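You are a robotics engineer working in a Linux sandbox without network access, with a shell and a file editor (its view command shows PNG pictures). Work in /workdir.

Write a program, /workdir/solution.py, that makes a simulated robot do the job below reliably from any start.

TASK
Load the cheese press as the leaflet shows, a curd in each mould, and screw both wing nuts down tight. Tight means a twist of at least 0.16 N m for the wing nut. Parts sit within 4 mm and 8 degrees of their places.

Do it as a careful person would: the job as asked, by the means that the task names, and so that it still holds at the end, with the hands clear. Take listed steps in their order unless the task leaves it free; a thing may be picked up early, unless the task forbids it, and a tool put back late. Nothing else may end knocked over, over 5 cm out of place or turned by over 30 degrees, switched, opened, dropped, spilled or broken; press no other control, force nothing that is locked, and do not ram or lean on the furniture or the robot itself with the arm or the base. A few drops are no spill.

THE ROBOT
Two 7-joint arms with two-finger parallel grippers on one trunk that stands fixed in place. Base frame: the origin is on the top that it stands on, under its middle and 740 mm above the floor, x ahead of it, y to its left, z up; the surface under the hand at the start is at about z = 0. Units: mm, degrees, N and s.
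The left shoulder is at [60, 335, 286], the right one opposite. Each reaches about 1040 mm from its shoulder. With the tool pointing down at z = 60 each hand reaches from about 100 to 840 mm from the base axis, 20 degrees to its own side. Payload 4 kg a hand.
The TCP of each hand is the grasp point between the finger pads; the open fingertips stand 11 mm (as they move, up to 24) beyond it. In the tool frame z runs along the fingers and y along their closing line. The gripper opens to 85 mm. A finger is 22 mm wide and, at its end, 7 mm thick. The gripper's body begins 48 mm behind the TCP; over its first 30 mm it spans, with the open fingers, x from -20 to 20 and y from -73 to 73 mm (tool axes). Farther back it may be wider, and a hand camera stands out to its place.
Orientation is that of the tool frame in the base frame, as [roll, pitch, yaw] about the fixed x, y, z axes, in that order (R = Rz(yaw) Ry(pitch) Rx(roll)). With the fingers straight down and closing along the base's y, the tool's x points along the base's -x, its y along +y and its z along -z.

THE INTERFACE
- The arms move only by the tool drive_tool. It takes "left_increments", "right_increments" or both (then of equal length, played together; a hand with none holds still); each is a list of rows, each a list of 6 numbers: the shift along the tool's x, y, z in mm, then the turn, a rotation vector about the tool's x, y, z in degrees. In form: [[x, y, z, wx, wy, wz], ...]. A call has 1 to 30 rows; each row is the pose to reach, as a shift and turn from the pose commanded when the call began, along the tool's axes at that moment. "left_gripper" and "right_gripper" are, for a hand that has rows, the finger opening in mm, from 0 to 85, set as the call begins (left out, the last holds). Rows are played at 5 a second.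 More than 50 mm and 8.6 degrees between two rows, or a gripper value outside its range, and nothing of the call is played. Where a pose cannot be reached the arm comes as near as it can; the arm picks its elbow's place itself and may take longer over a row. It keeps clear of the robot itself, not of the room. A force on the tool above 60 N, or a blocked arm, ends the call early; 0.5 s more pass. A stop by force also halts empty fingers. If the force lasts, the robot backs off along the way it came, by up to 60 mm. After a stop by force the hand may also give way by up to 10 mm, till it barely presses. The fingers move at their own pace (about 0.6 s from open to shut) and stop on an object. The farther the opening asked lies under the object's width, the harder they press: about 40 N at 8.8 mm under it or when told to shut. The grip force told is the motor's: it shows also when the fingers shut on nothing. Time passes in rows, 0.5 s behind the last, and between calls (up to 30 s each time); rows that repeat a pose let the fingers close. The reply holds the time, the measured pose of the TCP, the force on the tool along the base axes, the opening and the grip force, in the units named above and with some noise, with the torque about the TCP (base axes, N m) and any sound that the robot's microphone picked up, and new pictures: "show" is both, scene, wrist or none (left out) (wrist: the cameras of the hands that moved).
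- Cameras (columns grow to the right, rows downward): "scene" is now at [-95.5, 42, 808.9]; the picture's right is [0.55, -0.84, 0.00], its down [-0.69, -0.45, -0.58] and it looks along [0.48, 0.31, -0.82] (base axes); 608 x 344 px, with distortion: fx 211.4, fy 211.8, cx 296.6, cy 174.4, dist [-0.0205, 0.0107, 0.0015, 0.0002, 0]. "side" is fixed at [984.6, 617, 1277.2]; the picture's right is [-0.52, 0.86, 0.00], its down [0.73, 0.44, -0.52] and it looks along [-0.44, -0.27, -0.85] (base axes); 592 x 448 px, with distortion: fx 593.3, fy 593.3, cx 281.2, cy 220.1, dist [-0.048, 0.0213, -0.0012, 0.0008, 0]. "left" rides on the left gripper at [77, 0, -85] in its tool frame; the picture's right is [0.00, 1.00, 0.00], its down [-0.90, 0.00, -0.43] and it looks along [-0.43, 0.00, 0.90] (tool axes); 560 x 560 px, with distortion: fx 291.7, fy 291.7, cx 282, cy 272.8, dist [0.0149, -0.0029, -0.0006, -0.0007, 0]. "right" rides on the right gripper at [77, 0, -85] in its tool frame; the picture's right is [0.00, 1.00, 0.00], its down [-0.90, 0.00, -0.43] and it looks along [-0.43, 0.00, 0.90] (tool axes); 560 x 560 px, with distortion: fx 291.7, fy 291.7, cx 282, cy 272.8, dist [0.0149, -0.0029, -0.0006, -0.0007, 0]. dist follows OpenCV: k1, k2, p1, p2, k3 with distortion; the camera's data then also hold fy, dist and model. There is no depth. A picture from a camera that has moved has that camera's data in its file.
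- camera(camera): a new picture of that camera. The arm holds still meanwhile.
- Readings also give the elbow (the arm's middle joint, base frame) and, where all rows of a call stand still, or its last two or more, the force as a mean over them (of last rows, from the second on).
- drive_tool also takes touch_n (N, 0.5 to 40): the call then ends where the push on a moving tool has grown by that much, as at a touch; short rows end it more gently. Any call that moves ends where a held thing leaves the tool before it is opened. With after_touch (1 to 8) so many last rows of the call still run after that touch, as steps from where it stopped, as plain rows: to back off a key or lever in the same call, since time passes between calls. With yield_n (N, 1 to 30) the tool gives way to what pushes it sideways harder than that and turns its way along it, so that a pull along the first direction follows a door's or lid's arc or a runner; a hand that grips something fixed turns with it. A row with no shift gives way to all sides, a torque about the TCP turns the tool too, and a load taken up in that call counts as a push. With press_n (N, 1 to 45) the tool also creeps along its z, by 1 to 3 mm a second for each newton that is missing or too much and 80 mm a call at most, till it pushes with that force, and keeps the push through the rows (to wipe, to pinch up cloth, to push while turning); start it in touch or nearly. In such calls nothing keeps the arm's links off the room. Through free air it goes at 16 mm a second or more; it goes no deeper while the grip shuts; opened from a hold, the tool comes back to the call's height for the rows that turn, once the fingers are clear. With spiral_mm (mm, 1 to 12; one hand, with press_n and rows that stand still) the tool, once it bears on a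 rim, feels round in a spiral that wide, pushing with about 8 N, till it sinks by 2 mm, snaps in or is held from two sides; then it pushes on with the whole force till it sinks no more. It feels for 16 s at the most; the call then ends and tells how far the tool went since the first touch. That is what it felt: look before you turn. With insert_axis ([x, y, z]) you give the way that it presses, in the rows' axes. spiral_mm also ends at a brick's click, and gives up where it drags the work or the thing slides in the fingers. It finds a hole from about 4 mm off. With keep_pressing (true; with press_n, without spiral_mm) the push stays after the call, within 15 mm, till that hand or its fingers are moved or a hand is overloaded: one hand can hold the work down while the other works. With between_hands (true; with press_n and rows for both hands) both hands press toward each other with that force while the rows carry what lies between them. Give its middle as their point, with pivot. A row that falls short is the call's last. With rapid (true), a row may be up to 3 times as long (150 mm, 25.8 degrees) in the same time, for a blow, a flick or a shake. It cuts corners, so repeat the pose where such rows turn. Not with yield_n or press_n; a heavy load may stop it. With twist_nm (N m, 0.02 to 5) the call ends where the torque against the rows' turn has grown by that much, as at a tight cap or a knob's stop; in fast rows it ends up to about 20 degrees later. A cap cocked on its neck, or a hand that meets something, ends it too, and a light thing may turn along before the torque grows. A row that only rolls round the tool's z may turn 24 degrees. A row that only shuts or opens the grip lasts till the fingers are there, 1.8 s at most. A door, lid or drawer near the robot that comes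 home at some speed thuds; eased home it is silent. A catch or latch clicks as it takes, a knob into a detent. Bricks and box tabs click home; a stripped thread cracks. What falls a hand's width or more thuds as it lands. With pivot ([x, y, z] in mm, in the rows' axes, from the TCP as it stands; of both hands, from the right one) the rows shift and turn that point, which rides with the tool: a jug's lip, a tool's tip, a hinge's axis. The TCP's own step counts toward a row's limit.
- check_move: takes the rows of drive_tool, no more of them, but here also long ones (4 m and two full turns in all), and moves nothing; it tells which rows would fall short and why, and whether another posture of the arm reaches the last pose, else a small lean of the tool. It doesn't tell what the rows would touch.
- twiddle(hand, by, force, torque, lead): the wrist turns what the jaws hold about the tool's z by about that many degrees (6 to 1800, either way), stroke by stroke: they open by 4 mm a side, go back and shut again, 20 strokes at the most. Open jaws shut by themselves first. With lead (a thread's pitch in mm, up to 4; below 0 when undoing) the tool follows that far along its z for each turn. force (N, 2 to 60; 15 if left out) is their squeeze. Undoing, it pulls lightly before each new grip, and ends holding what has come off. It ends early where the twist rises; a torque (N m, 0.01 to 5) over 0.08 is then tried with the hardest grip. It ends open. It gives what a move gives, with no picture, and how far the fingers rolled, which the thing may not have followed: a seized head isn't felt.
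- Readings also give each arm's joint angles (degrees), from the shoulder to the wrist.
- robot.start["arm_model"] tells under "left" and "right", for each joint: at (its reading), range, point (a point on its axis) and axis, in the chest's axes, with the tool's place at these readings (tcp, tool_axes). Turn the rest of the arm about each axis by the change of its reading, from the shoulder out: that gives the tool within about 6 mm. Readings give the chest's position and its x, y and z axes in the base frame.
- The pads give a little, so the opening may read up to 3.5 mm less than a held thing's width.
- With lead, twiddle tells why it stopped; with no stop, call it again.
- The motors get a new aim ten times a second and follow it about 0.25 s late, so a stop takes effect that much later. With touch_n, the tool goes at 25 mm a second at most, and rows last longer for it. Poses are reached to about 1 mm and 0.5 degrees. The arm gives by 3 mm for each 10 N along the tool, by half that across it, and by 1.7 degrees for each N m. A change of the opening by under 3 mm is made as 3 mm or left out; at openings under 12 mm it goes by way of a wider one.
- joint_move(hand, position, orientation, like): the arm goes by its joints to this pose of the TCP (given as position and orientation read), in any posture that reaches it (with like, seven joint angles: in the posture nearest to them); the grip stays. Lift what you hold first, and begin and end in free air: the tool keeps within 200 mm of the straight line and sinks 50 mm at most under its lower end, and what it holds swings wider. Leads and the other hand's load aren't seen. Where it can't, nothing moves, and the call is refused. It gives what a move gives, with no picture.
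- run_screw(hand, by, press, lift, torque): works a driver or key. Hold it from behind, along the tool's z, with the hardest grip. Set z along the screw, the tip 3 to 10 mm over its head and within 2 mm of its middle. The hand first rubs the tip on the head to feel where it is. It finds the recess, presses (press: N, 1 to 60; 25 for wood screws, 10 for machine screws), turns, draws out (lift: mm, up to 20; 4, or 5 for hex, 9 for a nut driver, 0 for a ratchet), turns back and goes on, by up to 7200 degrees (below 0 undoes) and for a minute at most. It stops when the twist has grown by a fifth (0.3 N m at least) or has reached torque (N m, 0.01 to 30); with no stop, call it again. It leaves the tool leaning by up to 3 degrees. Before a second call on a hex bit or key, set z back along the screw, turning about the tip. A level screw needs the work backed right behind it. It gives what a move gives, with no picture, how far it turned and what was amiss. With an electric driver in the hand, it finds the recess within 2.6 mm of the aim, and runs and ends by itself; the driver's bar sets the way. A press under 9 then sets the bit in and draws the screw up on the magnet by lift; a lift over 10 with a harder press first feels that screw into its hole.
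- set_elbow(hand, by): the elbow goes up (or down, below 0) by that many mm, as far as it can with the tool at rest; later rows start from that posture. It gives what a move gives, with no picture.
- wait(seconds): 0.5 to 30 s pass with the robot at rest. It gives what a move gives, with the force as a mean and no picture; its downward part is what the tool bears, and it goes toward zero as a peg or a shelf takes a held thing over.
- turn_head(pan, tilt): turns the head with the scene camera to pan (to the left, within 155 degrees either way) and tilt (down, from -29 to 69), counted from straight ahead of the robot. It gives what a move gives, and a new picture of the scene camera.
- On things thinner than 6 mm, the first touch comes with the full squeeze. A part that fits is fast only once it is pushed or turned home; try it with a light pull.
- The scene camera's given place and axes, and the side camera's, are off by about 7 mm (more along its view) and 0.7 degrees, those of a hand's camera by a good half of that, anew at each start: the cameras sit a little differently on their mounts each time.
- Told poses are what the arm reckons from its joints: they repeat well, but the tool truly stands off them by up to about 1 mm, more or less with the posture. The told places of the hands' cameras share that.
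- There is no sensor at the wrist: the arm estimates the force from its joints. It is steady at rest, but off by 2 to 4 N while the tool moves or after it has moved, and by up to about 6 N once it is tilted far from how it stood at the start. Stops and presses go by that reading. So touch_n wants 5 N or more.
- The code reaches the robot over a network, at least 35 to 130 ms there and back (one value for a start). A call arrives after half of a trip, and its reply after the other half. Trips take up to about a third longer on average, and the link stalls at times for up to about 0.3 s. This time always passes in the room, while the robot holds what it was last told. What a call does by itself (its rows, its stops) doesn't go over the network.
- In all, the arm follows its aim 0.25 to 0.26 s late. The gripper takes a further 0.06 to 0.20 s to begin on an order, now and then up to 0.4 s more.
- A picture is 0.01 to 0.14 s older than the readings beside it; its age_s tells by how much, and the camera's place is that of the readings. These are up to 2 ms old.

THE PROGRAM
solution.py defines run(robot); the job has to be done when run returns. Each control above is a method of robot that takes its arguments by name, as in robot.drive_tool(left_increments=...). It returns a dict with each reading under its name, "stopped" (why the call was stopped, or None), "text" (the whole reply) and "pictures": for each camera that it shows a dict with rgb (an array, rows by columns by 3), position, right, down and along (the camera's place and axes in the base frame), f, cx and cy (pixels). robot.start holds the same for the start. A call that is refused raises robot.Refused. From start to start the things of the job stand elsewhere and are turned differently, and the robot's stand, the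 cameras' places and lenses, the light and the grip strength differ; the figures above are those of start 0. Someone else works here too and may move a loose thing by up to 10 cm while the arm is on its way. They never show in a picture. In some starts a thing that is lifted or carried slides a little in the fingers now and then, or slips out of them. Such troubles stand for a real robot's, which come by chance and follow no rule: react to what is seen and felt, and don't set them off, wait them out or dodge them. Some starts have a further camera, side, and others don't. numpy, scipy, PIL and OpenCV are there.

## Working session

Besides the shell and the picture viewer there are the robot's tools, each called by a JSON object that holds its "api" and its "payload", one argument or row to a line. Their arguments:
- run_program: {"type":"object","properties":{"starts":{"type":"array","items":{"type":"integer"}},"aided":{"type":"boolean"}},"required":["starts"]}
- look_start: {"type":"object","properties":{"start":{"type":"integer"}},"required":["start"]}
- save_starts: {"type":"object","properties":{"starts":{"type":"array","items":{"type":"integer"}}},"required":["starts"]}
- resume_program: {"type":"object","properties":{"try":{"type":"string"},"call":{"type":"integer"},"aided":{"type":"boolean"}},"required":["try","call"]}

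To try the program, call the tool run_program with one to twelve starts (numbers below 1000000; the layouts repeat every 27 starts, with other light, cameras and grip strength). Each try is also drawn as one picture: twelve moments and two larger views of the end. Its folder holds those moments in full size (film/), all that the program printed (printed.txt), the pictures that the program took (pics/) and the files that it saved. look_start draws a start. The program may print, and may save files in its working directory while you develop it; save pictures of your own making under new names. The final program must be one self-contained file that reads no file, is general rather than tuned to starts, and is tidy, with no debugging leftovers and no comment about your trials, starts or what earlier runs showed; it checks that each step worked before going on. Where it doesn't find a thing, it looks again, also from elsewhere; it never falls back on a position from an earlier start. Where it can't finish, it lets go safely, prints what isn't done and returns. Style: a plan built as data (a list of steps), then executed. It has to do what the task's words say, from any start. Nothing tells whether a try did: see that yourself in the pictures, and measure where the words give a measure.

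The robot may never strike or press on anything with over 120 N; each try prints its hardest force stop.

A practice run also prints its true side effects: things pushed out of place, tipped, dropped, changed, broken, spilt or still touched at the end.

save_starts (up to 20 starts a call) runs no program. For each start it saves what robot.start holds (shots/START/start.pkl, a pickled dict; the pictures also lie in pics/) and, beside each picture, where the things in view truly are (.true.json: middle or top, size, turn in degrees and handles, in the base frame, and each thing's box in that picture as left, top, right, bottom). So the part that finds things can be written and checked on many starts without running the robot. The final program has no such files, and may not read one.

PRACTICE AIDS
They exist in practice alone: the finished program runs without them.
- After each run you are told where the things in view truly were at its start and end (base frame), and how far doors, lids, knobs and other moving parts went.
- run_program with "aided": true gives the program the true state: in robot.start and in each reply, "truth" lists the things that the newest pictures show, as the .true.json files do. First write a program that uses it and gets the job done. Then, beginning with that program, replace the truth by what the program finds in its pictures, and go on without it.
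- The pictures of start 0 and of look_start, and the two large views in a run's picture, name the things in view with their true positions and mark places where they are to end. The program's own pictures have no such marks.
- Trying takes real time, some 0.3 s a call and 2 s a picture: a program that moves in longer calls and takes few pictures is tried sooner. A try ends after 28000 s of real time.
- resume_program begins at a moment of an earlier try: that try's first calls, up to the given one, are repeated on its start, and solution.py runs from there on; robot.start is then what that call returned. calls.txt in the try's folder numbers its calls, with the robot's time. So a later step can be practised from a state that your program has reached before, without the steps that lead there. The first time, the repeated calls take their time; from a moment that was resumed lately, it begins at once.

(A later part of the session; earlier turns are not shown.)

```bash
cd /workdir && cat src/c_shapes.py src/d_vision.py
```

```text
# ---------------------------------------------------------------- the shapes of things

def disc(radius, x=0.0, y=0.0, sides=36):
    return level(np.arange(sides) * 360 / sides)[:, :2] * radius / np.cos(np.pi / sides) + [x, y]


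def oblong(half_x, half_y, x=0.0, y=0.0, corner=0.0):
    signs = np.array([[1, -1], [1, 1], [-1, 1], [-1, -1]])
    if corner:
        arcs = level(np.linspace(-90, 0, 4) + np.arange(0, 360, 90)[:, None])[..., :2]
        return (signs[:, None] * [half_x - corner, half_y - corner] + corner * arcs).reshape(-1, 2) + [x, y]
    return signs * [half_x, half_y] + np.array([x, y])


class Solid:
    """A convex prism, perhaps with holes. Its edges are sampled as a point and the normals of the two faces."""

    def __init__(self, outline, low, high, holes=(), edges="all", place=np.eye(4), spacing=6.0, bevel=0.0, bulge=0.0,
                 paint=None):
        a = np.c_[outline, np.zeros(len(outline))]
        b = np.roll(a, -1, axis=0)
        sides = unit(np.cross(b - a, UP))
        self.corners = carry(place, np.r_[a + low * UP, a + high * UP])
        self.normals = np.r_[sides, [UP, -UP]] @ place[:3, :3].T
        self.offsets = (self.corners @ self.normals.T).max(0)
        self.middle = (self.corners.min(0) + self.corners.max(0)) / 2
        self.radius = np.linalg.norm(self.corners - self.middle, axis=1).max()
        self.holes, self.skin, self.paint = holes, 0.4 + bevel + bulge, paint
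        lines = [(p + high * UP, q + high * UP, UP, n) for p, q, n in zip(a, b, sides)] if edges != "none" else []
        if edges == "all":
            lines += [(p + low * UP, q + low * UP, -UP, n) for p, q, n in zip(a, b, sides)]
            lines += [(p + low * UP, p + high * UP, m, n) for p, m, n in zip(a, np.roll(sides, 1, axis=0), sides)]
        samples = []
        for p, q, m, n in lines:
            count = int(np.ceil(np.linalg.norm(q - p) / spacing))
            inset = (bevel * (m + n) + bulge * n) * (m @ n < 0.5)
            samples += [(p + (q - p) * (i + 0.5) / count - inset, m, n) for i in range(count)]
        self.edges = np.reshape(samples, (-1, 3, 3)) @ place[:3, :3].T
        self.edges[:, 0] += place[:3, 3]
        for hole in holes:
            rims = hole.edges[np.abs(hole.edges[:, 1] @ place[:3, 2]) > 0.9]
            self.edges = np.r_[self.edges, rims * np.array([1, 1, -1])[:, None]]

    def distance(self, points):
        distance = (points @ self.normals.T - self.offsets).max(-1)
        for hole in self.holes:
            distance = np.maximum(distance, -hole.bore_distance(points))
        return distance

    def bore(self):
        """The faces of a hole, which is open at its top."""
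        return np.delete(self.normals, -2, axis=0), np.delete(self.offsets, -2)

    def bore_distance(self, points):
        normals, offsets = self.bore()
        return (points @ normals.T - offsets).max(-1)

    def hides(self, origin, points):
        def passage(normals, offsets):
            rate = (points - origin) @ normals.T
            share = (offsets - normals @ origin) / np.where(rate == 0, 1e-9, rate)
            return np.where(rate < 0, share, 0).max(1), np.minimum(np.where(rate >= 0, share, 1).min(1), 1)

        enter, leave = passage(self.normals, self.offsets - self.skin)
        hidden = enter < leave
        for hole in self.holes:
            normals, offsets = hole.bore()
            first, last = passage(normals, offsets + 0.4)
            hidden &= (first > enter) | (last < leave)
        return hidden


def tube(outer, inner, low, high, floor=None, edges="all", x=0.0):
    bore = Solid(disc(inner, x), low if floor is None else floor, high, edges=edges if floor is None else "top")
    return Solid(disc(outer, x), low, high, [bore], edges)


UPRIGHT, ON_SIDE, UPSIDE_DOWN = np.eye(3), turn([0, 90, 0]), turn([0, 180, 0])


@dataclass(eq=False)
class Kind:
    """A kind of thing, in its own axes, with the origin in the middle of its underside."""
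    name: str
    paint: str
    solids: list
    rests: list             # ways to lie: a rotation, the height of what is seen best, and the paint there
    period: float = 0.0     # the turn about its own z after which it looks the same; 0 if it is round
    count: int = 1
    reversible: bool = False

    @cached_property
    def corners(self):
        return np.concatenate([solid.corners for solid in self.solids])

    @cached_property
    def middle(self):
        return (self.corners.min(0) + self.corners.max(0)) / 2

    @cached_property
    def radius(self):
        return np.linalg.norm(self.corners - self.middle, axis=1).max()

    @cached_property
    def exposed(self):
        points = np.concatenate([solid.edges[:, 0] for solid in self.solids])
        return sum(solid.distance(points) < 0.2 for solid in self.solids) < 2

    @cached_property
    def edges(self):
        return np.concatenate([solid.edges for solid in self.solids])[self.exposed]

    @cached_property
    def edge_tones(self):
        return np.array([TONES[solid.paint or self.paint] for solid in self.solids for _ in solid.edges])[self.exposed]

    def resting(self, rotation, x, y, yaw, support=0.0):
        rotation = turn(yaw * UP) @ rotation
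        middle = rotation @ self.middle
        return pose_of([x - middle[0], y - middle[1], support - (self.corners @ rotation[2]).min()], rotation)


@dataclass(eq=False)
class Thing:
    kind: Kind
    pose: np.ndarray
    score: float = 0.0      # the share of its edges that the pictures show
    look: float = 1.0       # how well its paint and outline matched in the search

    @property
    def middle(self):
        return carry(self.pose, self.kind.middle)

    @property
    def axis(self):
        return self.pose[:3, 2]

    @property
    def tilt(self):
        return float(np.degrees(np.arccos(np.clip(self.axis[2], -1, 1))))

    @property
    def corners(self):
        return carry(self.pose, self.kind.corners)

    def reversed(self):
        return Thing(self.kind, nudged(self.pose, self.middle, np.r_[0, 0, 0, 180 * self.pose[:3, 0]]), self.score, self.look)

    def distance(self, points, within=60.0):
        """How far the points lie from the thing; exact enough up to the given distance."""
        points = carry(inverse(self.pose), points)
        distance = np.full(points.shape[:-1], within, float)
        for solid in self.kind.solids:
            near = np.linalg.norm(points - solid.middle, axis=-1) < solid.radius + within
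            if near.any():
                distance[near] = np.minimum(distance[near], solid.distance(points[near]))
        return distance

    def hides(self, origin, points):
        hidden = np.zeros(len(points), bool)
        if np.linalg.norm(np.cross(unit(points - origin), self.middle - origin), axis=1).min() < self.kind.radius:
            back = inverse(self.pose)
            for solid in self.kind.solids:
                hidden |= solid.hides(carry(back, origin), carry(back, points))
        return hidden


ROD_X, ROD_TOP, MOULD_X = 112.0, 217.0, 40.0
WING = np.array([[9.5, 5], [20, 10], [24, 19], [20.5, 24], [15, 24], [8.5, 12.5]])
SHEET = pose_of([0, -96, 0], turn([62, 0, 0]))

BASE = Kind("press base", "wood", [
    Solid(oblong(140, 70), 0, 35, spacing=8, bevel=0.3),
    *[Solid(disc(4, x, sides=16), 35, ROD_TOP, edges="none") for x in (-ROD_X, ROD_X)],
    *[Solid(disc(11, x, sides=24), 35, 39, edges="top", paint="bare") for x in (-ROD_X, ROD_X)],
], [(UPRIGHT, 35, "wood")], period=180)
TRAY = Kind("whey tray", "steel", [
    Solid(oblong(85, 45, corner=8), 0, 20, [Solid(oblong(82.3, 42.3, corner=5.3), 4, 20, edges="top")],
          edges="top", bevel=0.4),
], [(UPRIGHT, 20, "ridge")], period=180)
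MOULD = Kind("mould", "white", [tube(29, 26, 0, 70, floor=4)],
             [(UPRIGHT, 70, "ridge"), (ON_SIDE, 29, "white"), (UPSIDE_DOWN, 70, "white")], count=2)
CURD = Kind("curd", "white", [Solid(disc(23.5), 0, 54, bulge=1.3)],
            [(UPRIGHT, 54, "white"), (ON_SIDE, 23, "cream")], count=2, reversible=True)
FOLLOWER = Kind("follower", "blue", [Solid(disc(25), 0, 12), Solid(disc(11.8), 12, 44)],
                [(UPRIGHT, 12, "blue"), (turn([0, 112, 0]), 20, "blue"), (UPSIDE_DOWN, 40, "blue")], count=2)
BAR = Kind("pressing bar", "red", [
    Solid(oblong(130, 18), 0, 20, [Solid(disc(6, x, sides=16), 0, 20, edges="top") for x in (-ROD_X, ROD_X)],
          spacing=8, bevel=0.3),
], [(UPRIGHT, 20, "red"), (turn([90, 0, 0]), 36, "red")], period=180, reversible=True)
SPRING = Kind("spring", "coil", [tube(9, 6.7, 0, 38.7)], [(UPRIGHT, 38.7, "ridge"), (ON_SIDE, 9, "busy")], count=2, reversible=True)
WASHER = Kind("washer", "white", [tube(14, 5.2, 0, 8)], [(UPRIGHT, 8, "white"), (ON_SIDE, 14, "white")], count=2, reversible=True)
NUT = Kind("wing nut", "brass", [
    Solid(disc(9.5, sides=24), 0, 12.5),
    *[Solid(WING, -2.2, 2.2, place=pose_of(rotation=turn([0, 0, yaw]) @ turn([90, 0, 0])), spacing=3) for yaw in (0, 180)],
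], [(turn([90, 0, 0]), 10, "brass"), (UPRIGHT, 14, "brass"), (UPSIDE_DOWN, 14, "brass")], period=180, count=2)
SLATE = Kind("slate", "slate", [Solid(oblong(80, 40), 0, 8, edges="top")], [(UPRIGHT, 8, "slate")], period=180)
PEG_BOARD = Kind("peg board", "wood", [
    Solid(oblong(105, 28), 0, 8, edges="top"),
    *[Solid(disc(4.5, x, sides=8), 8, 24, edges="none") for x in (-75, -25, 25, 75)],
], [(UPRIGHT, 8, "wood")], period=180)
LEAFLET = Kind("leaflet", "white", [
    Solid(oblong(210, 148.5, y=148.5), -3, 0, edges="top", place=SHEET, spacing=15),
    Solid([[-92, 0], [97, 0], [44, 258]], -170, 170, edges="none", place=pose_of(rotation=turn([0, 0, 90]) @ turn([90, 0, 0]))),
], [])
MAST = Kind("mast", "", [
    Solid(disc(48, sides=16), 0, 90, edges="none"),
    Solid(oblong(85, 28, x=-30), 85, 135, edges="none"),
    Solid(oblong(20, 18), 0, 520, edges="none", place=pose_of([5, 0, 125], turn([0, -6, 0]))),
], [])
COLUMN = Kind("column", "", [Solid(disc(55, sides=16), 0, 350, edges="none")], [])


# ---------------------------------------------------------------- seeing

# Colours are told against the table's: ranges of log brightness, of log(red / green) and of log(blue / green).
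COLOURS = {
    "table": [(-0.3, 0.15), (-0.012, 0.012), (-0.012, 0.012)],
    "white": [(0.38, 9.0), (-0.06, 0.03), (-0.13, 0.03)],
    "cream": [(0.0, 9.0), (-0.04, 0.05), (-0.22, -0.07)],
    "blue": [(-1.2, 0.5), (-1.0, -0.25), (0.22, 1.0)],
    "brass": [(-1.3, 0.7), (0.03, 0.45), (-2.0, -0.42)],
    "red": [(-0.8, 0.0), (0.22, 0.4), (-0.27, -0.1)],
    "wood": [(-0.05, 0.35), (0.08, 0.18), (-0.3, -0.17)],
    "slate": [(-0.8, -0.4), (-0.1, -0.045), (0.06, 0.13)],
}
COLOUR_FADE = (0.18, 0.04, 0.05)

# What grows from the background into a thing: weights for brightness, red, blue and fine texture.
TONES = {"white": (1.7, 0, 0, 0), "steel": (3.0, 0, 0, 0), "coil": (2.0, 0, 0, 0.9), "blue": (0, -1.3, 1.3, 0),
         "brass": (0, 0, -1.8, 0), "red": (0, 3.6, 0, 0), "wood": (0, 2.0, -3.3, 0), "slate": (-2.4, 0, 0, 0),
         "bare": (1.0, -1.5, 2.0, 0)}


def blur(image, sigma):
    return cv2.GaussianBlur(image, (0, 0), sigma)


class Eye:
    """What is learnt about one camera: how it sits on its mount, and the colour it gives the table."""

    def __init__(self, shift, twist):
        self.mount, self.slack, self.tints = np.eye(4), np.repeat([float(shift), twist], 3), np.zeros((80, 80))

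    def note(self, logs):
        logs = logs[(logs[..., 0] > 4.4) & (logs[..., 0] < 5.3)]
        self.tints += np.histogram2d(logs[:, 1], logs[:, 2], 80, [(-0.16, 0.16)] * 2)[0]

    def tint(self):
        return (np.array(np.unravel_index(blur(self.tints, 1).argmax(), self.tints.shape)) + 0.5) * 0.004 - 0.16


class View:
    """A picture without distortion, and the camera that took it."""

    def __init__(self, picture, eye, tool=None):
        self.lens = np.array([[picture["f"], 0, picture["cx"]], [0, picture.get("fy", picture["f"]), picture["cy"]], [0, 0, 1]])
        self.rgb = cv2.undistort(np.ascontiguousarray(picture["rgb"]), self.lens, np.array(picture.get("dist", np.zeros(5)), float))
        u, _, v = np.linalg.svd(np.array([picture["right"], picture["down"], picture["along"]], float).T)
        self.told, self.eye, self.tool, self.on_hand = pose_of(picture["position"], u @ v), eye, tool, tool is not None
        self.up, self.shadowed, self.load, self.zoom = UP, 0.1, [], float(np.clip(380 / self.told[2, 3], 1, 2.5))
        eye.note(blur(self.logs(), 2)[::3, ::3])

    def logs(self):
        logs = np.log(blur(self.rgb.astype(np.float32), 0.6) + 4)
        return np.stack([logs.mean(-1), logs[..., 0] - logs[..., 1], logs[..., 2] - logs[..., 1]], -1)

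    @property
    def pose(self):
        return self.told @ self.eye.mount

    @cached_property
    def tones(self):
        """Log brightness, redness and blueness against the table's, and fine texture."""
        tint, colours = self.eye.tint(), self.logs()
        logs = blur(colours, 2)[::3, ::3].reshape(-1, 3)
        table = logs[(np.abs(logs[:, 1:] - tint) < 0.008).all(1) & (logs[:, 0] > 4.4)]
        colours -= np.array([np.percentile(table[:, 0], 55) if len(table) > 600 else 4.93, *tint], np.float32)
        return np.dstack([colours, np.clip(3 * blur(self.ridges(colours), 1.5 * self.zoom), 0, 1)])

    def ridges(self, colours):
        """How much each pixel lies on a thin, bright, grey line."""
        brightness = blur(colours[..., 0], 0.4 * self.zoom)
        probe = cv2.getStructuringElement(cv2.MORPH_ELLIPSE, (2 * int(3 * self.zoom) + 1,) * 2)
        lines = brightness - cv2.morphologyEx(brightness, cv2.MORPH_OPEN, probe)
        return np.clip(lines / 0.15 - 0.15, 0, 1) * np.clip(2 - np.abs(colours[..., 2]) / 0.1, 0, 1)

    @cached_property
    def clear(self):
        """Where the picture shows the room and not the gripper or its own border."""
        covered = np.zeros(self.rgb.shape[:2], np.uint8)
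        if self.on_hand:
            dark = ((self.tones[..., 0] < -0.8) & (np.abs(self.tones[..., 1:3]) < 0.16).all(-1)).astype(np.uint8)
            dark[:int(0.55 * len(dark))] = 0
            labels = cv2.connectedComponents(cv2.morphologyEx(dark, cv2.MORPH_OPEN, np.ones((3, 3))))[1]
            covered = np.isin(labels, np.setdiff1d(labels[-12], 0)).astype(np.uint8)
            covered = cv2.morphologyEx(covered, cv2.MORPH_CLOSE, np.ones((17, 17)))
        covered[self.rgb.max(-1) == 0] = 1
        covered[[0, -1]] = covered[:, [0, -1]] = 1
        return cv2.dilate(covered, np.ones((7, 7))) == 0

    def paint(self, name):
        """How much each pixel looks like this paint, from 0 to 1."""
        if name not in COLOURS:
            return self.ridges(self.tones) if name == "ridge" else self.tones[..., 3]
        outside = [np.maximum(low - tone, tone - high) / fade
                   for tone, (low, high), fade in zip(cv2.split(self.tones), COLOURS[name], COLOUR_FADE)]
        return np.clip(1 - np.max(outside, axis=0), 0, 1)

    def from_tool(self):
        """The same view with all places told in the axes of the tool that carries the camera."""
        view = copy(self)
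        view.tones, view.clear, view.told = self.tones, self.clear, inverse(self.tool) @ self.told
        view.up, view.shadowed, view.load = self.tool[2, :3], 0.6, []
        return view

    def project(self, points):
        """The pixels of the points, and the points in the camera's axes."""
        local = carry(inverse(self.pose), points)
        return local[..., :2] / np.maximum(local[..., 2:], 1) * np.diag(self.lens)[:2] + self.lens[:2, 2], local

    def shows(self, points):
        pixels, local = self.project(points)
        return (sample(self.clear.view(np.uint8), pixels) > 0) & (local[..., 2] > 30)

    def worth(self, hiders):
        """How much each pixel tells about what lies on the table, from 0 to 255."""
        columns, rows = np.meshgrid(*[np.arange(n, dtype=np.float32) for n in self.clear.shape[::-1]])
        x, y = (columns - self.lens[0, 2]) / self.lens[0, 0], (rows - self.lens[1, 2]) / self.lens[1, 1]
        up = self.pose[2, :3]
        steepness = -(x * up[0] + y * up[1] + up[2]) / np.sqrt(x * x + y * y + 1)
        worth = (255 * np.clip(2 * steepness - 0.8, 0, 1) * self.clear).astype(np.uint8)
        for thing in hiders:
            for solid in thing.kind.solids:
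                shares = np.linspace(0, 1, 12)[:, None, None]
                low, high = np.split(carry(thing.pose, solid.corners), 2)
                pixels, local = self.project(np.concatenate([*(low + shares * (high - low)),
                                                             *(low + shares * (np.roll(low, 1, axis=0) - low)),
                                                             *(high + shares * (np.roll(high, 1, axis=0) - high))]))
                if (local[:, 2] > 20).sum() > 2:
                    cv2.fillConvexPoly(worth, cv2.convexHull(pixels[local[:, 2] > 20].astype(np.int32)), 0)
        return worth


def sample(image, pixels):
    shape = pixels.shape[:-1]
    grid = np.clip(pixels, -9, 9999).astype(np.float32).reshape(-1, shape[-1] if shape else 1, 2)
    return cv2.remap(image, grid, None, cv2.INTER_LINEAR).reshape(shape + image.shape[2:])


class Chart:
    """Several views, laid over each other as seen from straight above."""

    def __init__(self, views, low, high, hiders=(), cell=2.0):
        self.views, self.low, self.cell, self.layers = views, np.array(low, float), cell, {}
        self.size = tuple(int(n) for n in (np.array(high) - self.low) / cell)
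        self.worths, self.painted = [view.worth(hiders) for view in views], {}

    def layer(self, paint, height):
        """How much the views agree on the paint at this height."""
        if (paint, height) not in self.layers:
            total = np.zeros(self.size[::-1] + (2,), np.float32)
            plane = np.array([[self.cell, 0, self.low[0]], [0, self.cell, self.low[1]], [0, 0, height], [0, 0, 1]])
            if paint not in self.painted:
                self.painted = {paint: [np.dstack([(view.paint(paint) * worth + 0.5).astype(np.uint8), worth])
                                        for view, worth in zip(self.views, self.worths)]}
            for view, image in zip(self.views, self.painted[paint]):
                total += cv2.warpPerspective(image, view.lens @ inverse(view.pose)[:3] @ plane, self.size,
                                             flags=cv2.INTER_LINEAR | cv2.WARP_INVERSE_MAP)
            self.layers[paint, height] = total[..., 0] / (total[..., 1] + 75)
        return self.layers[paint, height]

    def cells(self):
        return self.low + self.cell * np.stack(np.meshgrid(*map(np.arange, self.size)), -1)

    def at(self, layer, points):
        return sample(layer, (np.asarray(points)[..., :2] - self.low) / self.cell)

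    def vacant(self, things):
        """The cells that none of these things stands on."""
        taken = np.zeros(self.size[::-1], np.uint8)
        for thing in things:
            cv2.fillConvexPoly(taken, cv2.convexHull(((thing.corners[:, :2] - self.low) / self.cell).astype(np.int32)), 1)
        return taken == 0

    def table(self):
        """The cells within the table's outline."""
        seen = cv2.morphologyEx((self.layer("table", 0) > 0.5).astype(np.uint8), cv2.MORPH_OPEN, np.ones((5, 5)))
        _, labels, stats, _ = cv2.connectedComponentsWithStats(seen)
        outline = cv2.convexHull(cv2.findNonZero((labels == 1 + stats[1:, cv2.CC_STAT_AREA].argmax()).astype(np.uint8)))
        return cv2.fillConvexPoly(np.zeros_like(seen), outline, 1) > 0

    def inside_table(self):
        """How far each cell lies inside the table's outline."""
        table = self.table().astype(np.uint8)
        return self.cell * (cv2.distanceTransform(table, cv2.DIST_L2, 5) - cv2.distanceTransform(1 - table, cv2.DIST_L2, 5))

    def stencil(self, kind, pose, paint):
        """Positive where the thing shows its paint from above, negative around and in its holes."""
        fine = self.cell / 4
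        half = 4 * int((kind.radius + 14) / self.cell)
        body = np.zeros((2 * half + 4, 2 * half + 4), np.uint8)

        def fill(solid, value):
            corners = carry(pose, solid.corners)[:, :2] / fine + half + 1.5
            cv2.fillConvexPoly(body, cv2.convexHull(np.round(corners * 8).astype(np.int32)), value, shift=3)

        for solid in kind.solids:
            fill(solid, 1)
        around = cv2.distanceTransform(1 - body, cv2.DIST_L2, 3) * fine
        if pose[2, 2] > 0.9:
            for hole in (hole for solid in kind.solids for hole in solid.holes):
                fill(hole, 0)
        gap = cv2.distanceTransform(1 - body, cv2.DIST_L2, 3) * fine
        blank = (gap > 1.5) & (np.maximum(around, gap) < (5 if paint == "ridge" else 12))
        stencil = (body / body.sum() - blank / blank.sum()).astype(np.float32)
        return 16 * cv2.resize(stencil, None, fx=0.25, fy=0.25, interpolation=cv2.INTER_AREA)

    def guesses(self, kind, rest, support, count, where=None):
        """The likeliest places for a thing that lies in this way."""
        rotation, height, paint = rest
        layer = self.layer(paint, height + support)
        level_axis = abs(rotation[2, 2]) < 0.9
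        span = 360 if level_axis else kind.period
        yaws = np.arange(0, span, min(15, (80 if paint == "ridge" else 160) * self.cell / kind.radius)) if span else [0.0]
        best, best_yaw = np.full(layer.shape, -1, np.float32), np.zeros(layer.shape, np.float32)
        for yaw in yaws:
            score = cv2.filter2D(layer, -1, self.stencil(kind, kind.resting(rotation, 0, 0, yaw), paint),
                                 borderType=cv2.BORDER_CONSTANT)
            best_yaw[score > best] = yaw
            best = np.maximum(best, score)
        found = []
        if where is not None:
            best[~where] = -1
        for _ in range(count):
            _, score, _, (column, row) = cv2.minMaxLoc(best)
            if score > 0.1:
                x, y = self.low + self.cell * np.array([column, row])
                found.append(Thing(kind, kind.resting(rotation, x, y, best_yaw[row, column], support), look=score))
            cv2.circle(best, (column, row), int(min(kind.radius, 40) / self.cell), -1, -1)
        return found


def trace(thing, view, others, reach):
    """Looks for the thing's edges near where they should be. For each visible sample it returns the point,
    how its pixel moves across the edge per mm, the offset found in pixels, the edge's strength and its trust."""
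    origin, rotation = view.pose[:3, 3], thing.pose[:3, :3]
    points, first, second = np.moveaxis(thing.kind.edges @ rotation.T, 1, 0)
    points = points + thing.pose[:3, 3]
    sight = unit(origin - points)
    facing = [(normal * sight).sum(1) for normal in (first, second)]
    outline = (facing[0] > 0) != (facing[1] > 0)
    shading = (first - second) @ view.up
    crease = (np.minimum(*facing) > 0) & (np.abs(shading) > 0.5) & (np.abs((first * second).sum(1)) < 0.5)
    keep = np.flatnonzero((outline | crease) & view.shows(points))
    for other in [thing, *view.load, *others]:
        if len(keep):
            keep = keep[~other.hides(origin, points[keep])]
    if len(keep) < 6:
        return None
    points, first, second, outline, shading = (a[keep] for a in (points, first, second, outline, shading))
    inward = np.where(outline[:, None], -first - second, np.where(shading[:, None] > 0, -second, -first))
    across = unit(np.cross(np.cross(first, second), sight[keep]))
    across *= np.sign((across * inward).sum(1))[:, None]
    pixels, local = view.project(points)
    normal = across @ view.pose[:3, :2]
    rate = across * (view.lens[0, 0] / local[:, 2] / np.linalg.norm(normal, axis=1))[:, None]
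    offsets = np.arange(-reach - 1.5, reach + 1.6, 0.5)
    profiles = sample(view.tones, pixels[:, None] + unit(normal)[:, None] * offsets[:, None])
    profiles[..., 0] = np.exp(profiles[..., 0])
    tone = np.where(outline[:, None], thing.kind.edge_tones[keep], TONES["steel"])
    profiles = (profiles * tone[:, None]).sum(-1)
    slopes, offsets = profiles[:, 4:] - profiles[:, :-4], offsets[2:-2]
    before, middle, after = slopes[:, :-2], slopes[:, 1:-1], slopes[:, 2:]
    peaks = np.where((middle >= before) & (middle > after), np.clip(middle, 0, 0.6), 0)
    best = np.arange(len(keep)), (peaks * np.exp(-0.5 * (offsets[1:-1] / reach) ** 2)).argmax(1)
    bend = np.maximum(2 * middle[best] - before[best] - after[best], 1e-6)
    offset = offsets[1:-1][best[1]] + np.clip(0.25 * (after[best] - before[best]) / bend, -0.25, 0.25)
    underneath = np.minimum(first @ view.up, second @ view.up) < -0.8
    return points, rate, offset, np.clip((peaks[best] - 0.04) / 0.2, 0, 1), np.where(underneath, view.shadowed, 1)


FIXED = 0.001
LOOSE = (30, 30, 6, 15, 15, 30)


def on_level(shift=30.0, twist=30.0):
    """The slack of a thing that stays flat on its support."""
    return shift, shift, FIXED, FIXED, FIXED, twist


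def fit(things, views, others=(), slack=LOOSE, reaches=(5, 3, 2, 2), eyes=(), axes=np.eye(3), as_one=False):
    """Moves the things, and the given eyes on their mounts, till their edges lie on those in the views.
    slack tells how far a thing may shift along and turn about the axes. Sets each thing's score."""
    leaders = {thing: things[0] if as_one else thing for thing in things}
    blocks = {item: slice(6 * i, 6 * i + 6) for i, item in enumerate([*dict.fromkeys(leaders.values()), *eyes])}
    both = np.kron(np.eye(2), axes)
    stiffness = np.kron(np.eye(len(blocks)), both @ np.diag(np.array(slack, float) ** -2) @ both.T)
    moved = np.zeros(6 * len(blocks))
    for eye in eyes:
        stiffness[blocks[eye], blocks[eye]] = np.diag(eye.slack ** -2)
        moved[blocks[eye]] = np.r_[eye.mount[:3, 3], Rotation.from_matrix(eye.mount[:3, :3]).as_rotvec(degrees=True)]
    for reach in reaches:
        matrix, vector = stiffness.copy(), -stiffness @ moved
        pivots = {thing: leader.middle for thing, leader in leaders.items()}
        for thing, leader in leaders.items():
            hiders, agreed, seen = [t for t in [*things, *others] if t is not thing], 0.0, 8.0
            for view in views:
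                traced = trace(thing, view, hiders, reach)
                if traced is None:
                    continue
                points, rate, offset, strength, trust = traced
                rows = np.zeros((len(points), len(moved)))
                rows[:, blocks[leader]] = np.c_[rate, np.radians(np.cross(points - pivots[thing], rate))]
                if view.eye in blocks:
                    lever = np.radians(np.cross(points - view.pose[:3, 3], rate))
                    rows[:, blocks[view.eye]] = -np.c_[rate @ view.pose[:3, :3], lever @ view.pose[:3, :3]]
                weight = strength * trust / (1 + (offset / (0.3 * reach)) ** 2) * min(1, 40 / trust.sum()) * 2
                matrix += rows.T @ (rows * weight[:, None])
                vector += rows.T @ (offset * weight)
                agreed += (strength * trust * np.clip(2.5 - 1.25 * np.abs(offset), 0, 1)).sum()
                seen += trust.sum()
            thing.score = agreed / seen
        step = np.linalg.solve(matrix, vector)
        moved += step
        for thing, leader in leaders.items():
            thing.pose = nudged(thing.pose, pivots[thing], step[blocks[leader]])
        for eye in eyes:
            eye.mount = eye.mount @ pose_of(step[blocks[eye]][:3], turn(step[blocks[eye]][3:]))
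```

```bash
cd /workdir && cat src/e_scene.py src/g_bench.py
```

```text
# ---------------------------------------------------------------- what stands where

SMALL_PARTS = (FOLLOWER, CURD, MOULD, NUT, WASHER, SPRING)
BOARDS = (SLATE, PEG_BOARD)
LEAST_MERIT = 0.17
TABLE_BOUNDS = (-200, -1000), (1300, 1000)


def clash(thing, others):
    """How deep the thing would reach into the others."""
    depth, points = -1.0, np.r_[thing.corners, [thing.middle]]
    for other in others:
        apart = np.linalg.norm(other.middle - thing.middle)
        if other.kind is thing.kind and apart < 0.8 * thing.kind.radius:
            return np.inf
        if apart < other.kind.radius + thing.kind.radius:
            depth = max(depth, -other.distance(points, 1).min(), -thing.distance(other.middle[None], 1)[0])
    return depth


def merit(thing):
    return thing.score * thing.look


def rock(thing, views, others):
    """Tries whether the thing fits the views better when it leans on something."""
    views = [view for view in views if view.shows(thing.corners).any()]
    top = np.r_[thing.middle[:2], thing.corners[:, 2].max()]
    tries = [replace(thing, pose=nudged(thing.pose, top, np.r_[0, 0, 2, 18 * level(way)])) for way in range(0, 360, 60)]
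    for other in tries:
        fit([other], views, others, LOOSE, (5, 3, 2, 2))
        other.score -= 0.02
    return max([thing, *tries], key=merit)


def drain_holes(mould, views):
    """How clearly the views show a ring of dark spots just over the mould's floor."""
    normals = level(np.arange(0, 360, 4)) @ mould.pose[:3, :3].T
    points = mould.pose[:3, 3] + 29 * normals + np.arange(6, 13)[:, None, None] * mould.axis
    dips = [np.zeros(100)]
    for view in views:
        brightness = sample(view.tones, view.project(points)[0])[..., 0]
        beside = np.minimum(np.roll(brightness, 2, 1), np.roll(brightness, -2, 1))
        facing = (unit(view.pose[:3, 3] - points) * normals).sum(-1) > 0.5
        dips.append((beside - brightness)[facing & view.shows(points)])
    return min(0.2, 30 * np.clip(np.concatenate(dips) - 0.02, 0, 0.2).mean())


def right_way_round(thing, views, others):
    """The thing, turned end for end where it is a mould that fits the views better so, or where its ends are alike."""
    other = thing.reversed()
    if thing.kind is MOULD:
        fit([other], views, others, on_level(1, FIXED), (2, 2))
        return max(thing, other, key=lambda mould: mould.score + drain_holes(mould, views))
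    return other if thing.kind.reversible and thing.tilt > 100 else thing


def spot(kind, chart, others, where, rests=None, supports=(0.0,), slack=LOOSE, reaches=(5, 3, 2, 2)):
    """Things of this kind in the chart's views, the likeliest first."""
    guesses = [guess for rest in rests or kind.rests for support in supports
               for guess in chart.guesses(kind, rest, support, kind.count + 1, where)]
    guesses = [guess for guess in sorted(guesses, key=lambda guess: -guess.look) if clash(guess, others) < 9][:10]
    for guess in guesses:
        fit([guess], [view for view in chart.views if view.shows(guess.corners).any()], others, slack, reaches)
    found = []
    for guess in sorted(guesses, key=merit, reverse=True):
        if len(found) < kind.count and merit(guess) > LEAST_MERIT / 2 and clash(guess, found) < 4.5:
            if kind in SMALL_PARTS and (guess.score < 0.7 or 5 < guess.tilt % 90 < 85):
                guess = rock(guess, chart.views, others)
            if merit(guess) > LEAST_MERIT and clash(guess, [*others, *found]) < 4.5:
                found.append(right_way_round(guess, chart.views, others))
    return found


def spot_leaflet(views, others):
    """The leaflet on its stand: a slanted sheet that all views show as white, with nothing white round it."""
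    chart = Chart(views, *TABLE_BOUNDS, others, cell=8)
    across, along = np.meshgrid([-228, *np.linspace(-198, 198, 9), 228], [-18, *np.linspace(12, 285, 6), 315])
    points = carry(SHEET, np.stack([across, along, 0 * along], -1))
    signs = np.where((np.abs(across) < 210) & (np.abs(along - 148) < 148), 1, -1)
    layers = [blur(chart.layer("white", row[0, 2]), 1) for row in points]
    places = np.c_[chart.cells().reshape(-1, 2), np.zeros(layers[3].size)][np.argsort(-blur(layers[3], 12).ravel())[:3000]]
    guesses = []
    for rotation in turn(np.arange(0, 360, 5)[:, None] * UP):
        looks = sum(chart.at(layer, places[:, None] + row @ rotation.T) @ sign for layer, row, sign in zip(layers, points, signs))
        guesses.append(Thing(LEAFLET, pose_of(places[looks.argmax()], rotation), look=looks.max() / (signs > 0).sum()))
    guesses = sorted(guesses, key=lambda guess: -guess.look)[:8]
    for guess in guesses:
        fit([guess], views, others, on_level(), (20, 12, 8, 5, 3, 3))
    return max(guesses, key=merit)


class Scene:
    """All that is known to stand on the table."""

    def __init__(self, shoulders):
        self.robot = [Thing(MAST, np.eye(4))] + [Thing(COLUMN, pose_of(shoulder * [1, 1, 0])) for shoulder in shoulders]
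        self.things, self.placed, self.missed = [], {}, []
        self.grid, self.margin = Chart([], *TABLE_BOUNDS, cell=4), None

    def of(self, *kinds):
        return [thing for thing in self.things if thing.kind in kinds]

    def loose(self, *kinds):
        return [thing for thing in self.of(*kinds) if thing not in self.placed.values()]

    def besides(self, *things):
        return [thing for thing in self.robot + self.things if thing not in things]

    def missing(self):
        return [kind for kind in (BASE, LEAFLET, TRAY, BAR, *SMALL_PARTS) if len(self.of(kind)) < kind.count]

    def on_table(self, points):
        """How far inside the table's edge the points lie."""
        return self.grid.at(self.margin, points)

    def take_stock(self, views, eyes):
        """Finds everything in a round of views, and learns on the way how the cameras sit."""
        self.things = []
        near = [view for view in views if view.on_hand]
        chart = Chart(near, *TABLE_BOUNDS, self.robot, self.grid.cell)
        table, self.margin = chart.table(), chart.inside_table()
        for kind in (BASE, BAR, FOLLOWER, *BOARDS):
            guesses = chart.guesses(kind, kind.rests[0], 0, kind.count, table & chart.vacant(self.things))
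            self.things += [guess for guess in guesses if guess.look > 0.35]
        fit(self.things, views, self.robot, on_level(), (14, 10, 6, 4, 3, 2), eyes)
        self.things = [thing for thing in self.things if thing.score > 0.35]
        leaflet, cells = spot_leaflet(views, self.robot), chart.cells()[table]
        self.things = self.of(BASE, *BOARDS) + ([leaflet] if leaflet.look > 0.1 else [])
        chart = Chart(near, cells.min(0), cells.max(0), self.robot + self.of(LEAFLET))
        table = chart.table()
        for kind in (BAR, *SMALL_PARTS[:-1], TRAY, SPRING):
            where = table & chart.vacant([thing for thing in self.things if thing.kind not in BOARDS])
            self.things += spot(kind, chart, self.besides(), where, kind.rests[:2 if kind in SMALL_PARTS else 1],
                                (0, 8) if kind in SMALL_PARTS else (0,))
        flat = [thing for thing in self.things if self.lay_flat(thing) and thing.kind not in (SPRING, NUT, LEAFLET)]
        fit(flat, views, self.besides(*flat), on_level(), (3, 2, 2), eyes)
        for thing in self.of(*SMALL_PARTS):
            self.refine(thing, near)

    def heights(self, thing):
        """The heights of the level surfaces that the thing could rest on."""
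        heights = [0.0]
        for other in self.besides(thing, *self.robot):
            for solid in other.kind.solids if other.tilt < 5 else ():
                top = carry(other.pose, solid.corners)[:, 2].max()
                if other.distance(np.array([[*thing.middle[:2], top - 1]]))[0] < 0:
                    heights.append(top)
                heights += [carry(other.pose, hole.corners)[:, 2].min() for hole in solid.holes
                            if hole.bore_distance(carry(inverse(other.pose), thing.middle)) < 0]
        return np.array(heights)

    def flattened(self, thing):
        """The thing as it would rest flat on what is under it."""
        axis = unit(thing.axis * ([1, 1, 0] if 45 < thing.tilt < 135 else UP))
        flat = Thing(thing.kind, nudged(thing.pose, thing.middle, np.r_[0, 0, 0, swing(thing.axis, axis)]))
        gaps = self.heights(thing) - flat.corners[:, 2].min()
        return Thing(thing.kind, shifted(flat.pose, gaps[np.abs(gaps).argmin()] * UP))

    def lay_flat(self, thing):
        """Sets the thing exactly on what it rests on, unless it seems to lean on something."""
        flat = self.flattened(thing)
        if flat.axis @ thing.axis < 0.9 or (thing.kind is FOLLOWER and 45 < thing.tilt < 135):
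            return False
        outline = carry(flat.pose, flat.kind.edges[:, 0]) * [1, 1, 0] + 4 * UP
        alone = all(other.distance(outline, 5.0).min() > 3 for other in self.besides(thing))
        rise = flat.corners[:, 2] - thing.corners[:, 2]
        if alone or (np.ptp(rise) < 5.5 and abs(rise.mean()) < 3):
            thing.pose = flat.pose
        return thing.pose is flat.pose

    def refine(self, thing, views, reaches=(3, 2, 2)):
        """Fits a loose thing to the views, flat or leaning. Returns whether they show it."""
        others, lead = self.besides(thing), 0.2 if self.lay_flat(thing) else 0.04
        flat, leaning = self.flattened(thing), replace(thing)
        roll = 10 if thing.kind is NUT and thing.tilt > 45 else FIXED
        fit([flat], views, others, (30, 30, FIXED, roll, FIXED, 30), reaches, axes=turn(bearing(flat.axis) * UP))
        fit([leaning], views, others, (30, 30, 1, 4, 4, 30), reaches)
        lowest = leaning.corners[:, 2].min()
        if lowest < 5:
            leaning.pose = shifted(leaning.pose, -lowest * UP)
            fit([leaning], views, others, (30, 30, FIXED, 0.3, 0.3, 30), reaches)
        best = right_way_round(flat if flat.score + lead > leaning.score else leaning, views, others)
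        thing.pose, thing.score = best.pose, best.score
        return thing.score > (0.3 if thing.kind is SPRING else 0.42)

    def fit_press(self, views, support):
        """Fits the press with all that is on it to the views, and then the support alone, which has some play.
        Returns whether the views show the press."""
        groups = []
        for slack, reaches in ((0.3, (5, 3, 2, 2)), (10, (16, 10, 5, 3, 2))):
            groups.append([replace(thing) for thing in self.placed.values()])
            fit(groups[-1], views, self.besides(*self.placed.values()), on_level(slack, slack), reaches, as_one=True)
        still, pushed = ([thing.score for thing in group] for group in groups)
        if max(*still, *pushed) < 0.4:
            return False
        self.relocate(self.placed["base"], groups[int(sum(pushed) > 1.15 * sum(still))][0].pose)
        if support.kind is not BASE:
            seen = replace(support)
            fit([seen], views, self.besides(support), on_level(0.15, 0.1), (3, 2, 2))
            if seen.score > 0.45:
                support.pose = seen.pose
        return True

    def relocate(self, thing, pose):
        """Notes a new pose of a thing. What is fitted to the press goes along with its base."""
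        if thing.kind is BASE:
            if pose[:3, 0] @ thing.pose[:3, 0] < 0:
                pose = pose @ pose_of(rotation=turn(180 * UP))
            for part in self.placed.values():
                if part is not thing:
                    part.pose = pose @ inverse(thing.pose) @ part.pose
        thing.pose = pose

    def search(self, kind, views, around, radius, instead=None):
        """Looks for a thing of this kind that isn't among the known ones, in any way that it may have come to rest.
        A find counts for less where such a thing has been missed before."""
        chart = Chart(views, around[:2] - radius, around[:2] + radius, self.robot + self.of(LEAFLET))
        where = self.on_table(chart.cells()) > 0
        others = self.besides(instead, *(self.placed.values() if kind is BASE else ()))
        if kind is BASE:
            return max(spot(kind, chart, others, where, None, (0,), on_level(), (14, 8, 5, 3, 2)), key=merit, default=None)
        found = spot(kind, chart, others, where, None, (0, 8), LOOSE, (8, 5, 3, 2))
        on_press = where & ~chart.vacant(self.of(BASE))
        if on_press.any():
            tops = {round(thing.corners[:, 2].max() / 6) * 6 for thing in self.placed.values() if thing.kind is not BASE}
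            found += spot(kind, chart, others, on_press, None, (37, *tops), LOOSE, (8, 5, 3, 2))
        for thing in found:
            thing.look *= 0.6 ** sum(gone.kind is kind and np.linalg.norm(gone.middle - thing.middle) < 8 for gone in self.missed)
        return max(found, key=merit, default=None)


# ---------------------------------------------------------------- travelling, looking and searching

# Wrist radius, azimuth toward the other arm, twist and lean of the views from which the table is surveyed.
SURVEY = [(380, -35, 0, 0), (400, -30, -70, 15), (470, -30, 0, 25), (470, -4, 0, 25), (470, 22, 0, 25),
          (560, 0, 0, 40), (560, 25, 0, 40), (450, 48, 0, 25), (380, 68, 0, 0), (400, 35, 110, 0),
          (380, 38, 0, 0), (400, 35, -100, 0), (380, 0, 0, 0)]
SURVEY_HEIGHT, SEARCH_HEIGHT = 315.0, 265.0


class Bench:
    """The arms and cameras at the table. One arm works at a time, while the other is parked."""

    def __init__(self, robot):
        self.link = Link(robot)
        self.arms = [Arm(self.link, side) for side in ("left", "right")]
        self.eyes = {"left": Eye(3, 0.4), "right": Eye(3, 0.4), "scene": Eye(7, 0.7)}
        self.scene = Scene([arm.shoulder for arm in self.arms])
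        self.planner = Planner(self.scene, self.arms)
        self.working = self.arms[0]
        self.grasp = None       # how the working hand holds its part
        self.astray = None      # a thing that was not where it should be
        self.vouched = None     # a thing that a search has found where it had been missed

    def look(self):
        """A new view from the working hand."""
        arm = self.working
        view = View(self.link.call("camera", camera=arm.side)["pictures"][arm.side], self.eyes[arm.side], arm.pose)
        if self.grasp:
            view.load = [Thing(self.grasp.part.kind, arm.pose @ self.grasp.held)]
        return view

    def travel(self, arm, goal, opening=None):
        """Takes the hand to the goal by a free way, with what it holds."""
        if arm is not self.working:
            self.park()
            self.working = arm
        grasp = self.grasp
        opening = grasp.hold.width if grasp else opening or arm.opening
        poses = self.planner.route(arm, arm.aim, goal, opening, grasp and grasp.load)
        if not grasp and (arm.strain() > 30 or not arm.would_reach(poses)):
            self.park()
            poses = self.planner.route(arm, arm.aim, goal, opening)
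        if not arm.would_reach(poses):
            self.planner.shun(arm, goal)
            raise Trouble(f"the {arm.side} arm cannot follow its way")
        cramped = opening > arm.opening and self.planner.room(arm, [arm.aim, *poses], opening).min() < 0
        arm.cruise(poses, None if grasp or cramped else opening)
        if cramped and not grasp:
            arm.grip(opening)

    def rise(self, height):
        """Lifts the working hand straight up toward this height, as far as there is room."""
        arm = self.working
        lift = self.planner.headroom(arm, arm.aim, arm.opening, height - arm.aim[2, 3])
        if lift > 0:
            arm.move(shifted(arm.aim, lift * UP), 25)

    def park(self):
        """Takes the working arm out of the way and restores its posture."""
        arm = self.working
        if np.linalg.norm(arm.aim[:3, 3] - arm.parking[:3, 3]) > 10:
            try:
                arm.cruise(self.planner.route(arm, arm.aim, arm.parking, arm.opening))
            except Trouble:
                arm.play(straight(arm.aim, shifted(arm.aim, max(0, SURVEY_HEIGHT - arm.aim[2, 3]) * UP), 25), touch_n=12)
                if arm.aim[2, 3] < SEARCH_HEIGHT:
                    raise
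                arm.swing_to(arm.parking)
        if arm.strain() > 12:
            arm.swing_to(arm.parking)

    def round_of_views(self, twist=0.0):
        """Views from high over the whole table, as far as it is seen to reach."""
        views = []
        for arm in self.arms:
            self.park()
            self.working, first = arm, len(views)
            for radius, azimuth, turned, lean in SURVEY:
                pose = arm.from_polar([radius, -arm.mirror * azimuth, SURVEY_HEIGHT, -arm.mirror * (turned + twist), lean])
                if len(views) > first:
                    chart = Chart(views, *TABLE_BOUNDS, self.scene.robot, cell=10)
                    if chart.at(chart.inside_table(), pose[:3, 3]) < -40:
                        continue
                if self.planner.room(arm, pose, 85) > 0:
                    arm.play(arm.arc(arm.aim, pose), 85, rest=2)
                    views.append(self.look())
            arm.play(arm.arc(arm.aim, arm.parking))
        return views

    def survey(self):
        """Finds the press and all its parts."""
        for arm in self.arms:
            arm.move(shifted(arm.aim, max(0, 370 - arm.aim[2, 3]) * UP))
            arm.swing_to(arm.parking)
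        views = [View(self.link.call("turn_head", pan=0, tilt=60)["pictures"]["scene"], self.eyes["scene"])]
        for twist in (0, 35):
            views += self.round_of_views(twist)
            self.scene.take_stock(views, self.eyes.values())
            if not self.scene.missing():
                break
        if not self.scene.of(BASE):
            raise Lost("the press base was not found")
        self.scene.placed["base"] = self.scene.of(BASE)[0]

    def views_of(self, point, count):
        """Views of a place from different sides."""
        views = []
        for arm, pose in self.planner.viewpoints(point, self.working, max(SEARCH_HEIGHT, point[2] + 75)):
            if len(views) < count and all(view.pose[:3, 2] @ pose[:3, :3] @ CAMERA[1] < 0.87 for view in views):
                with suppress(Trouble):
                    self.travel(arm, pose, 85)
                    views.append(self.look())
        return views

    def find(self, kind, around, instead=None):
        """Looks for a thing, first round a place and then ever farther."""
        self.rise(SEARCH_HEIGHT)
        views = []
        for stage, (radius, least) in enumerate([(160, 0.35), (330, 0.3), (900, 0.25), (900, LEAST_MERIT)]):
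            if stage == 0:
                views += self.views_of(around, 3)
            elif stage == 1:
                places = around * [1, 1, 0] + 170 * level(np.arange(0, 360, 72))
                views += [view for place in places[self.scene.on_table(places) > 0] for view in self.views_of(place, 1)]
            else:
                views += self.round_of_views(35 * (stage - 2))
            found = self.scene.search(kind, views, around, radius, instead)
            if found and merit(found) > least:
                return found
        raise Lost(f"the {kind.name} was not found")

    def miss(self, thing):
        """Breaks off because a view doesn't show the thing, unless several views have just shown it there."""
        if thing is not self.vouched:
            self.astray = thing
            raise Trouble(f"the {thing.kind.name} is not where it was")

    def track_down(self, thing):
        """Finds a thing that is no longer where it was."""
        self.scene.missed.append(replace(thing))
        found = self.find(thing.kind, thing.middle, thing)
        self.astray, self.vouched = None, thing if np.linalg.norm(found.middle - thing.middle) < 3 else None
        self.scene.relocate(thing, found.pose)
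```

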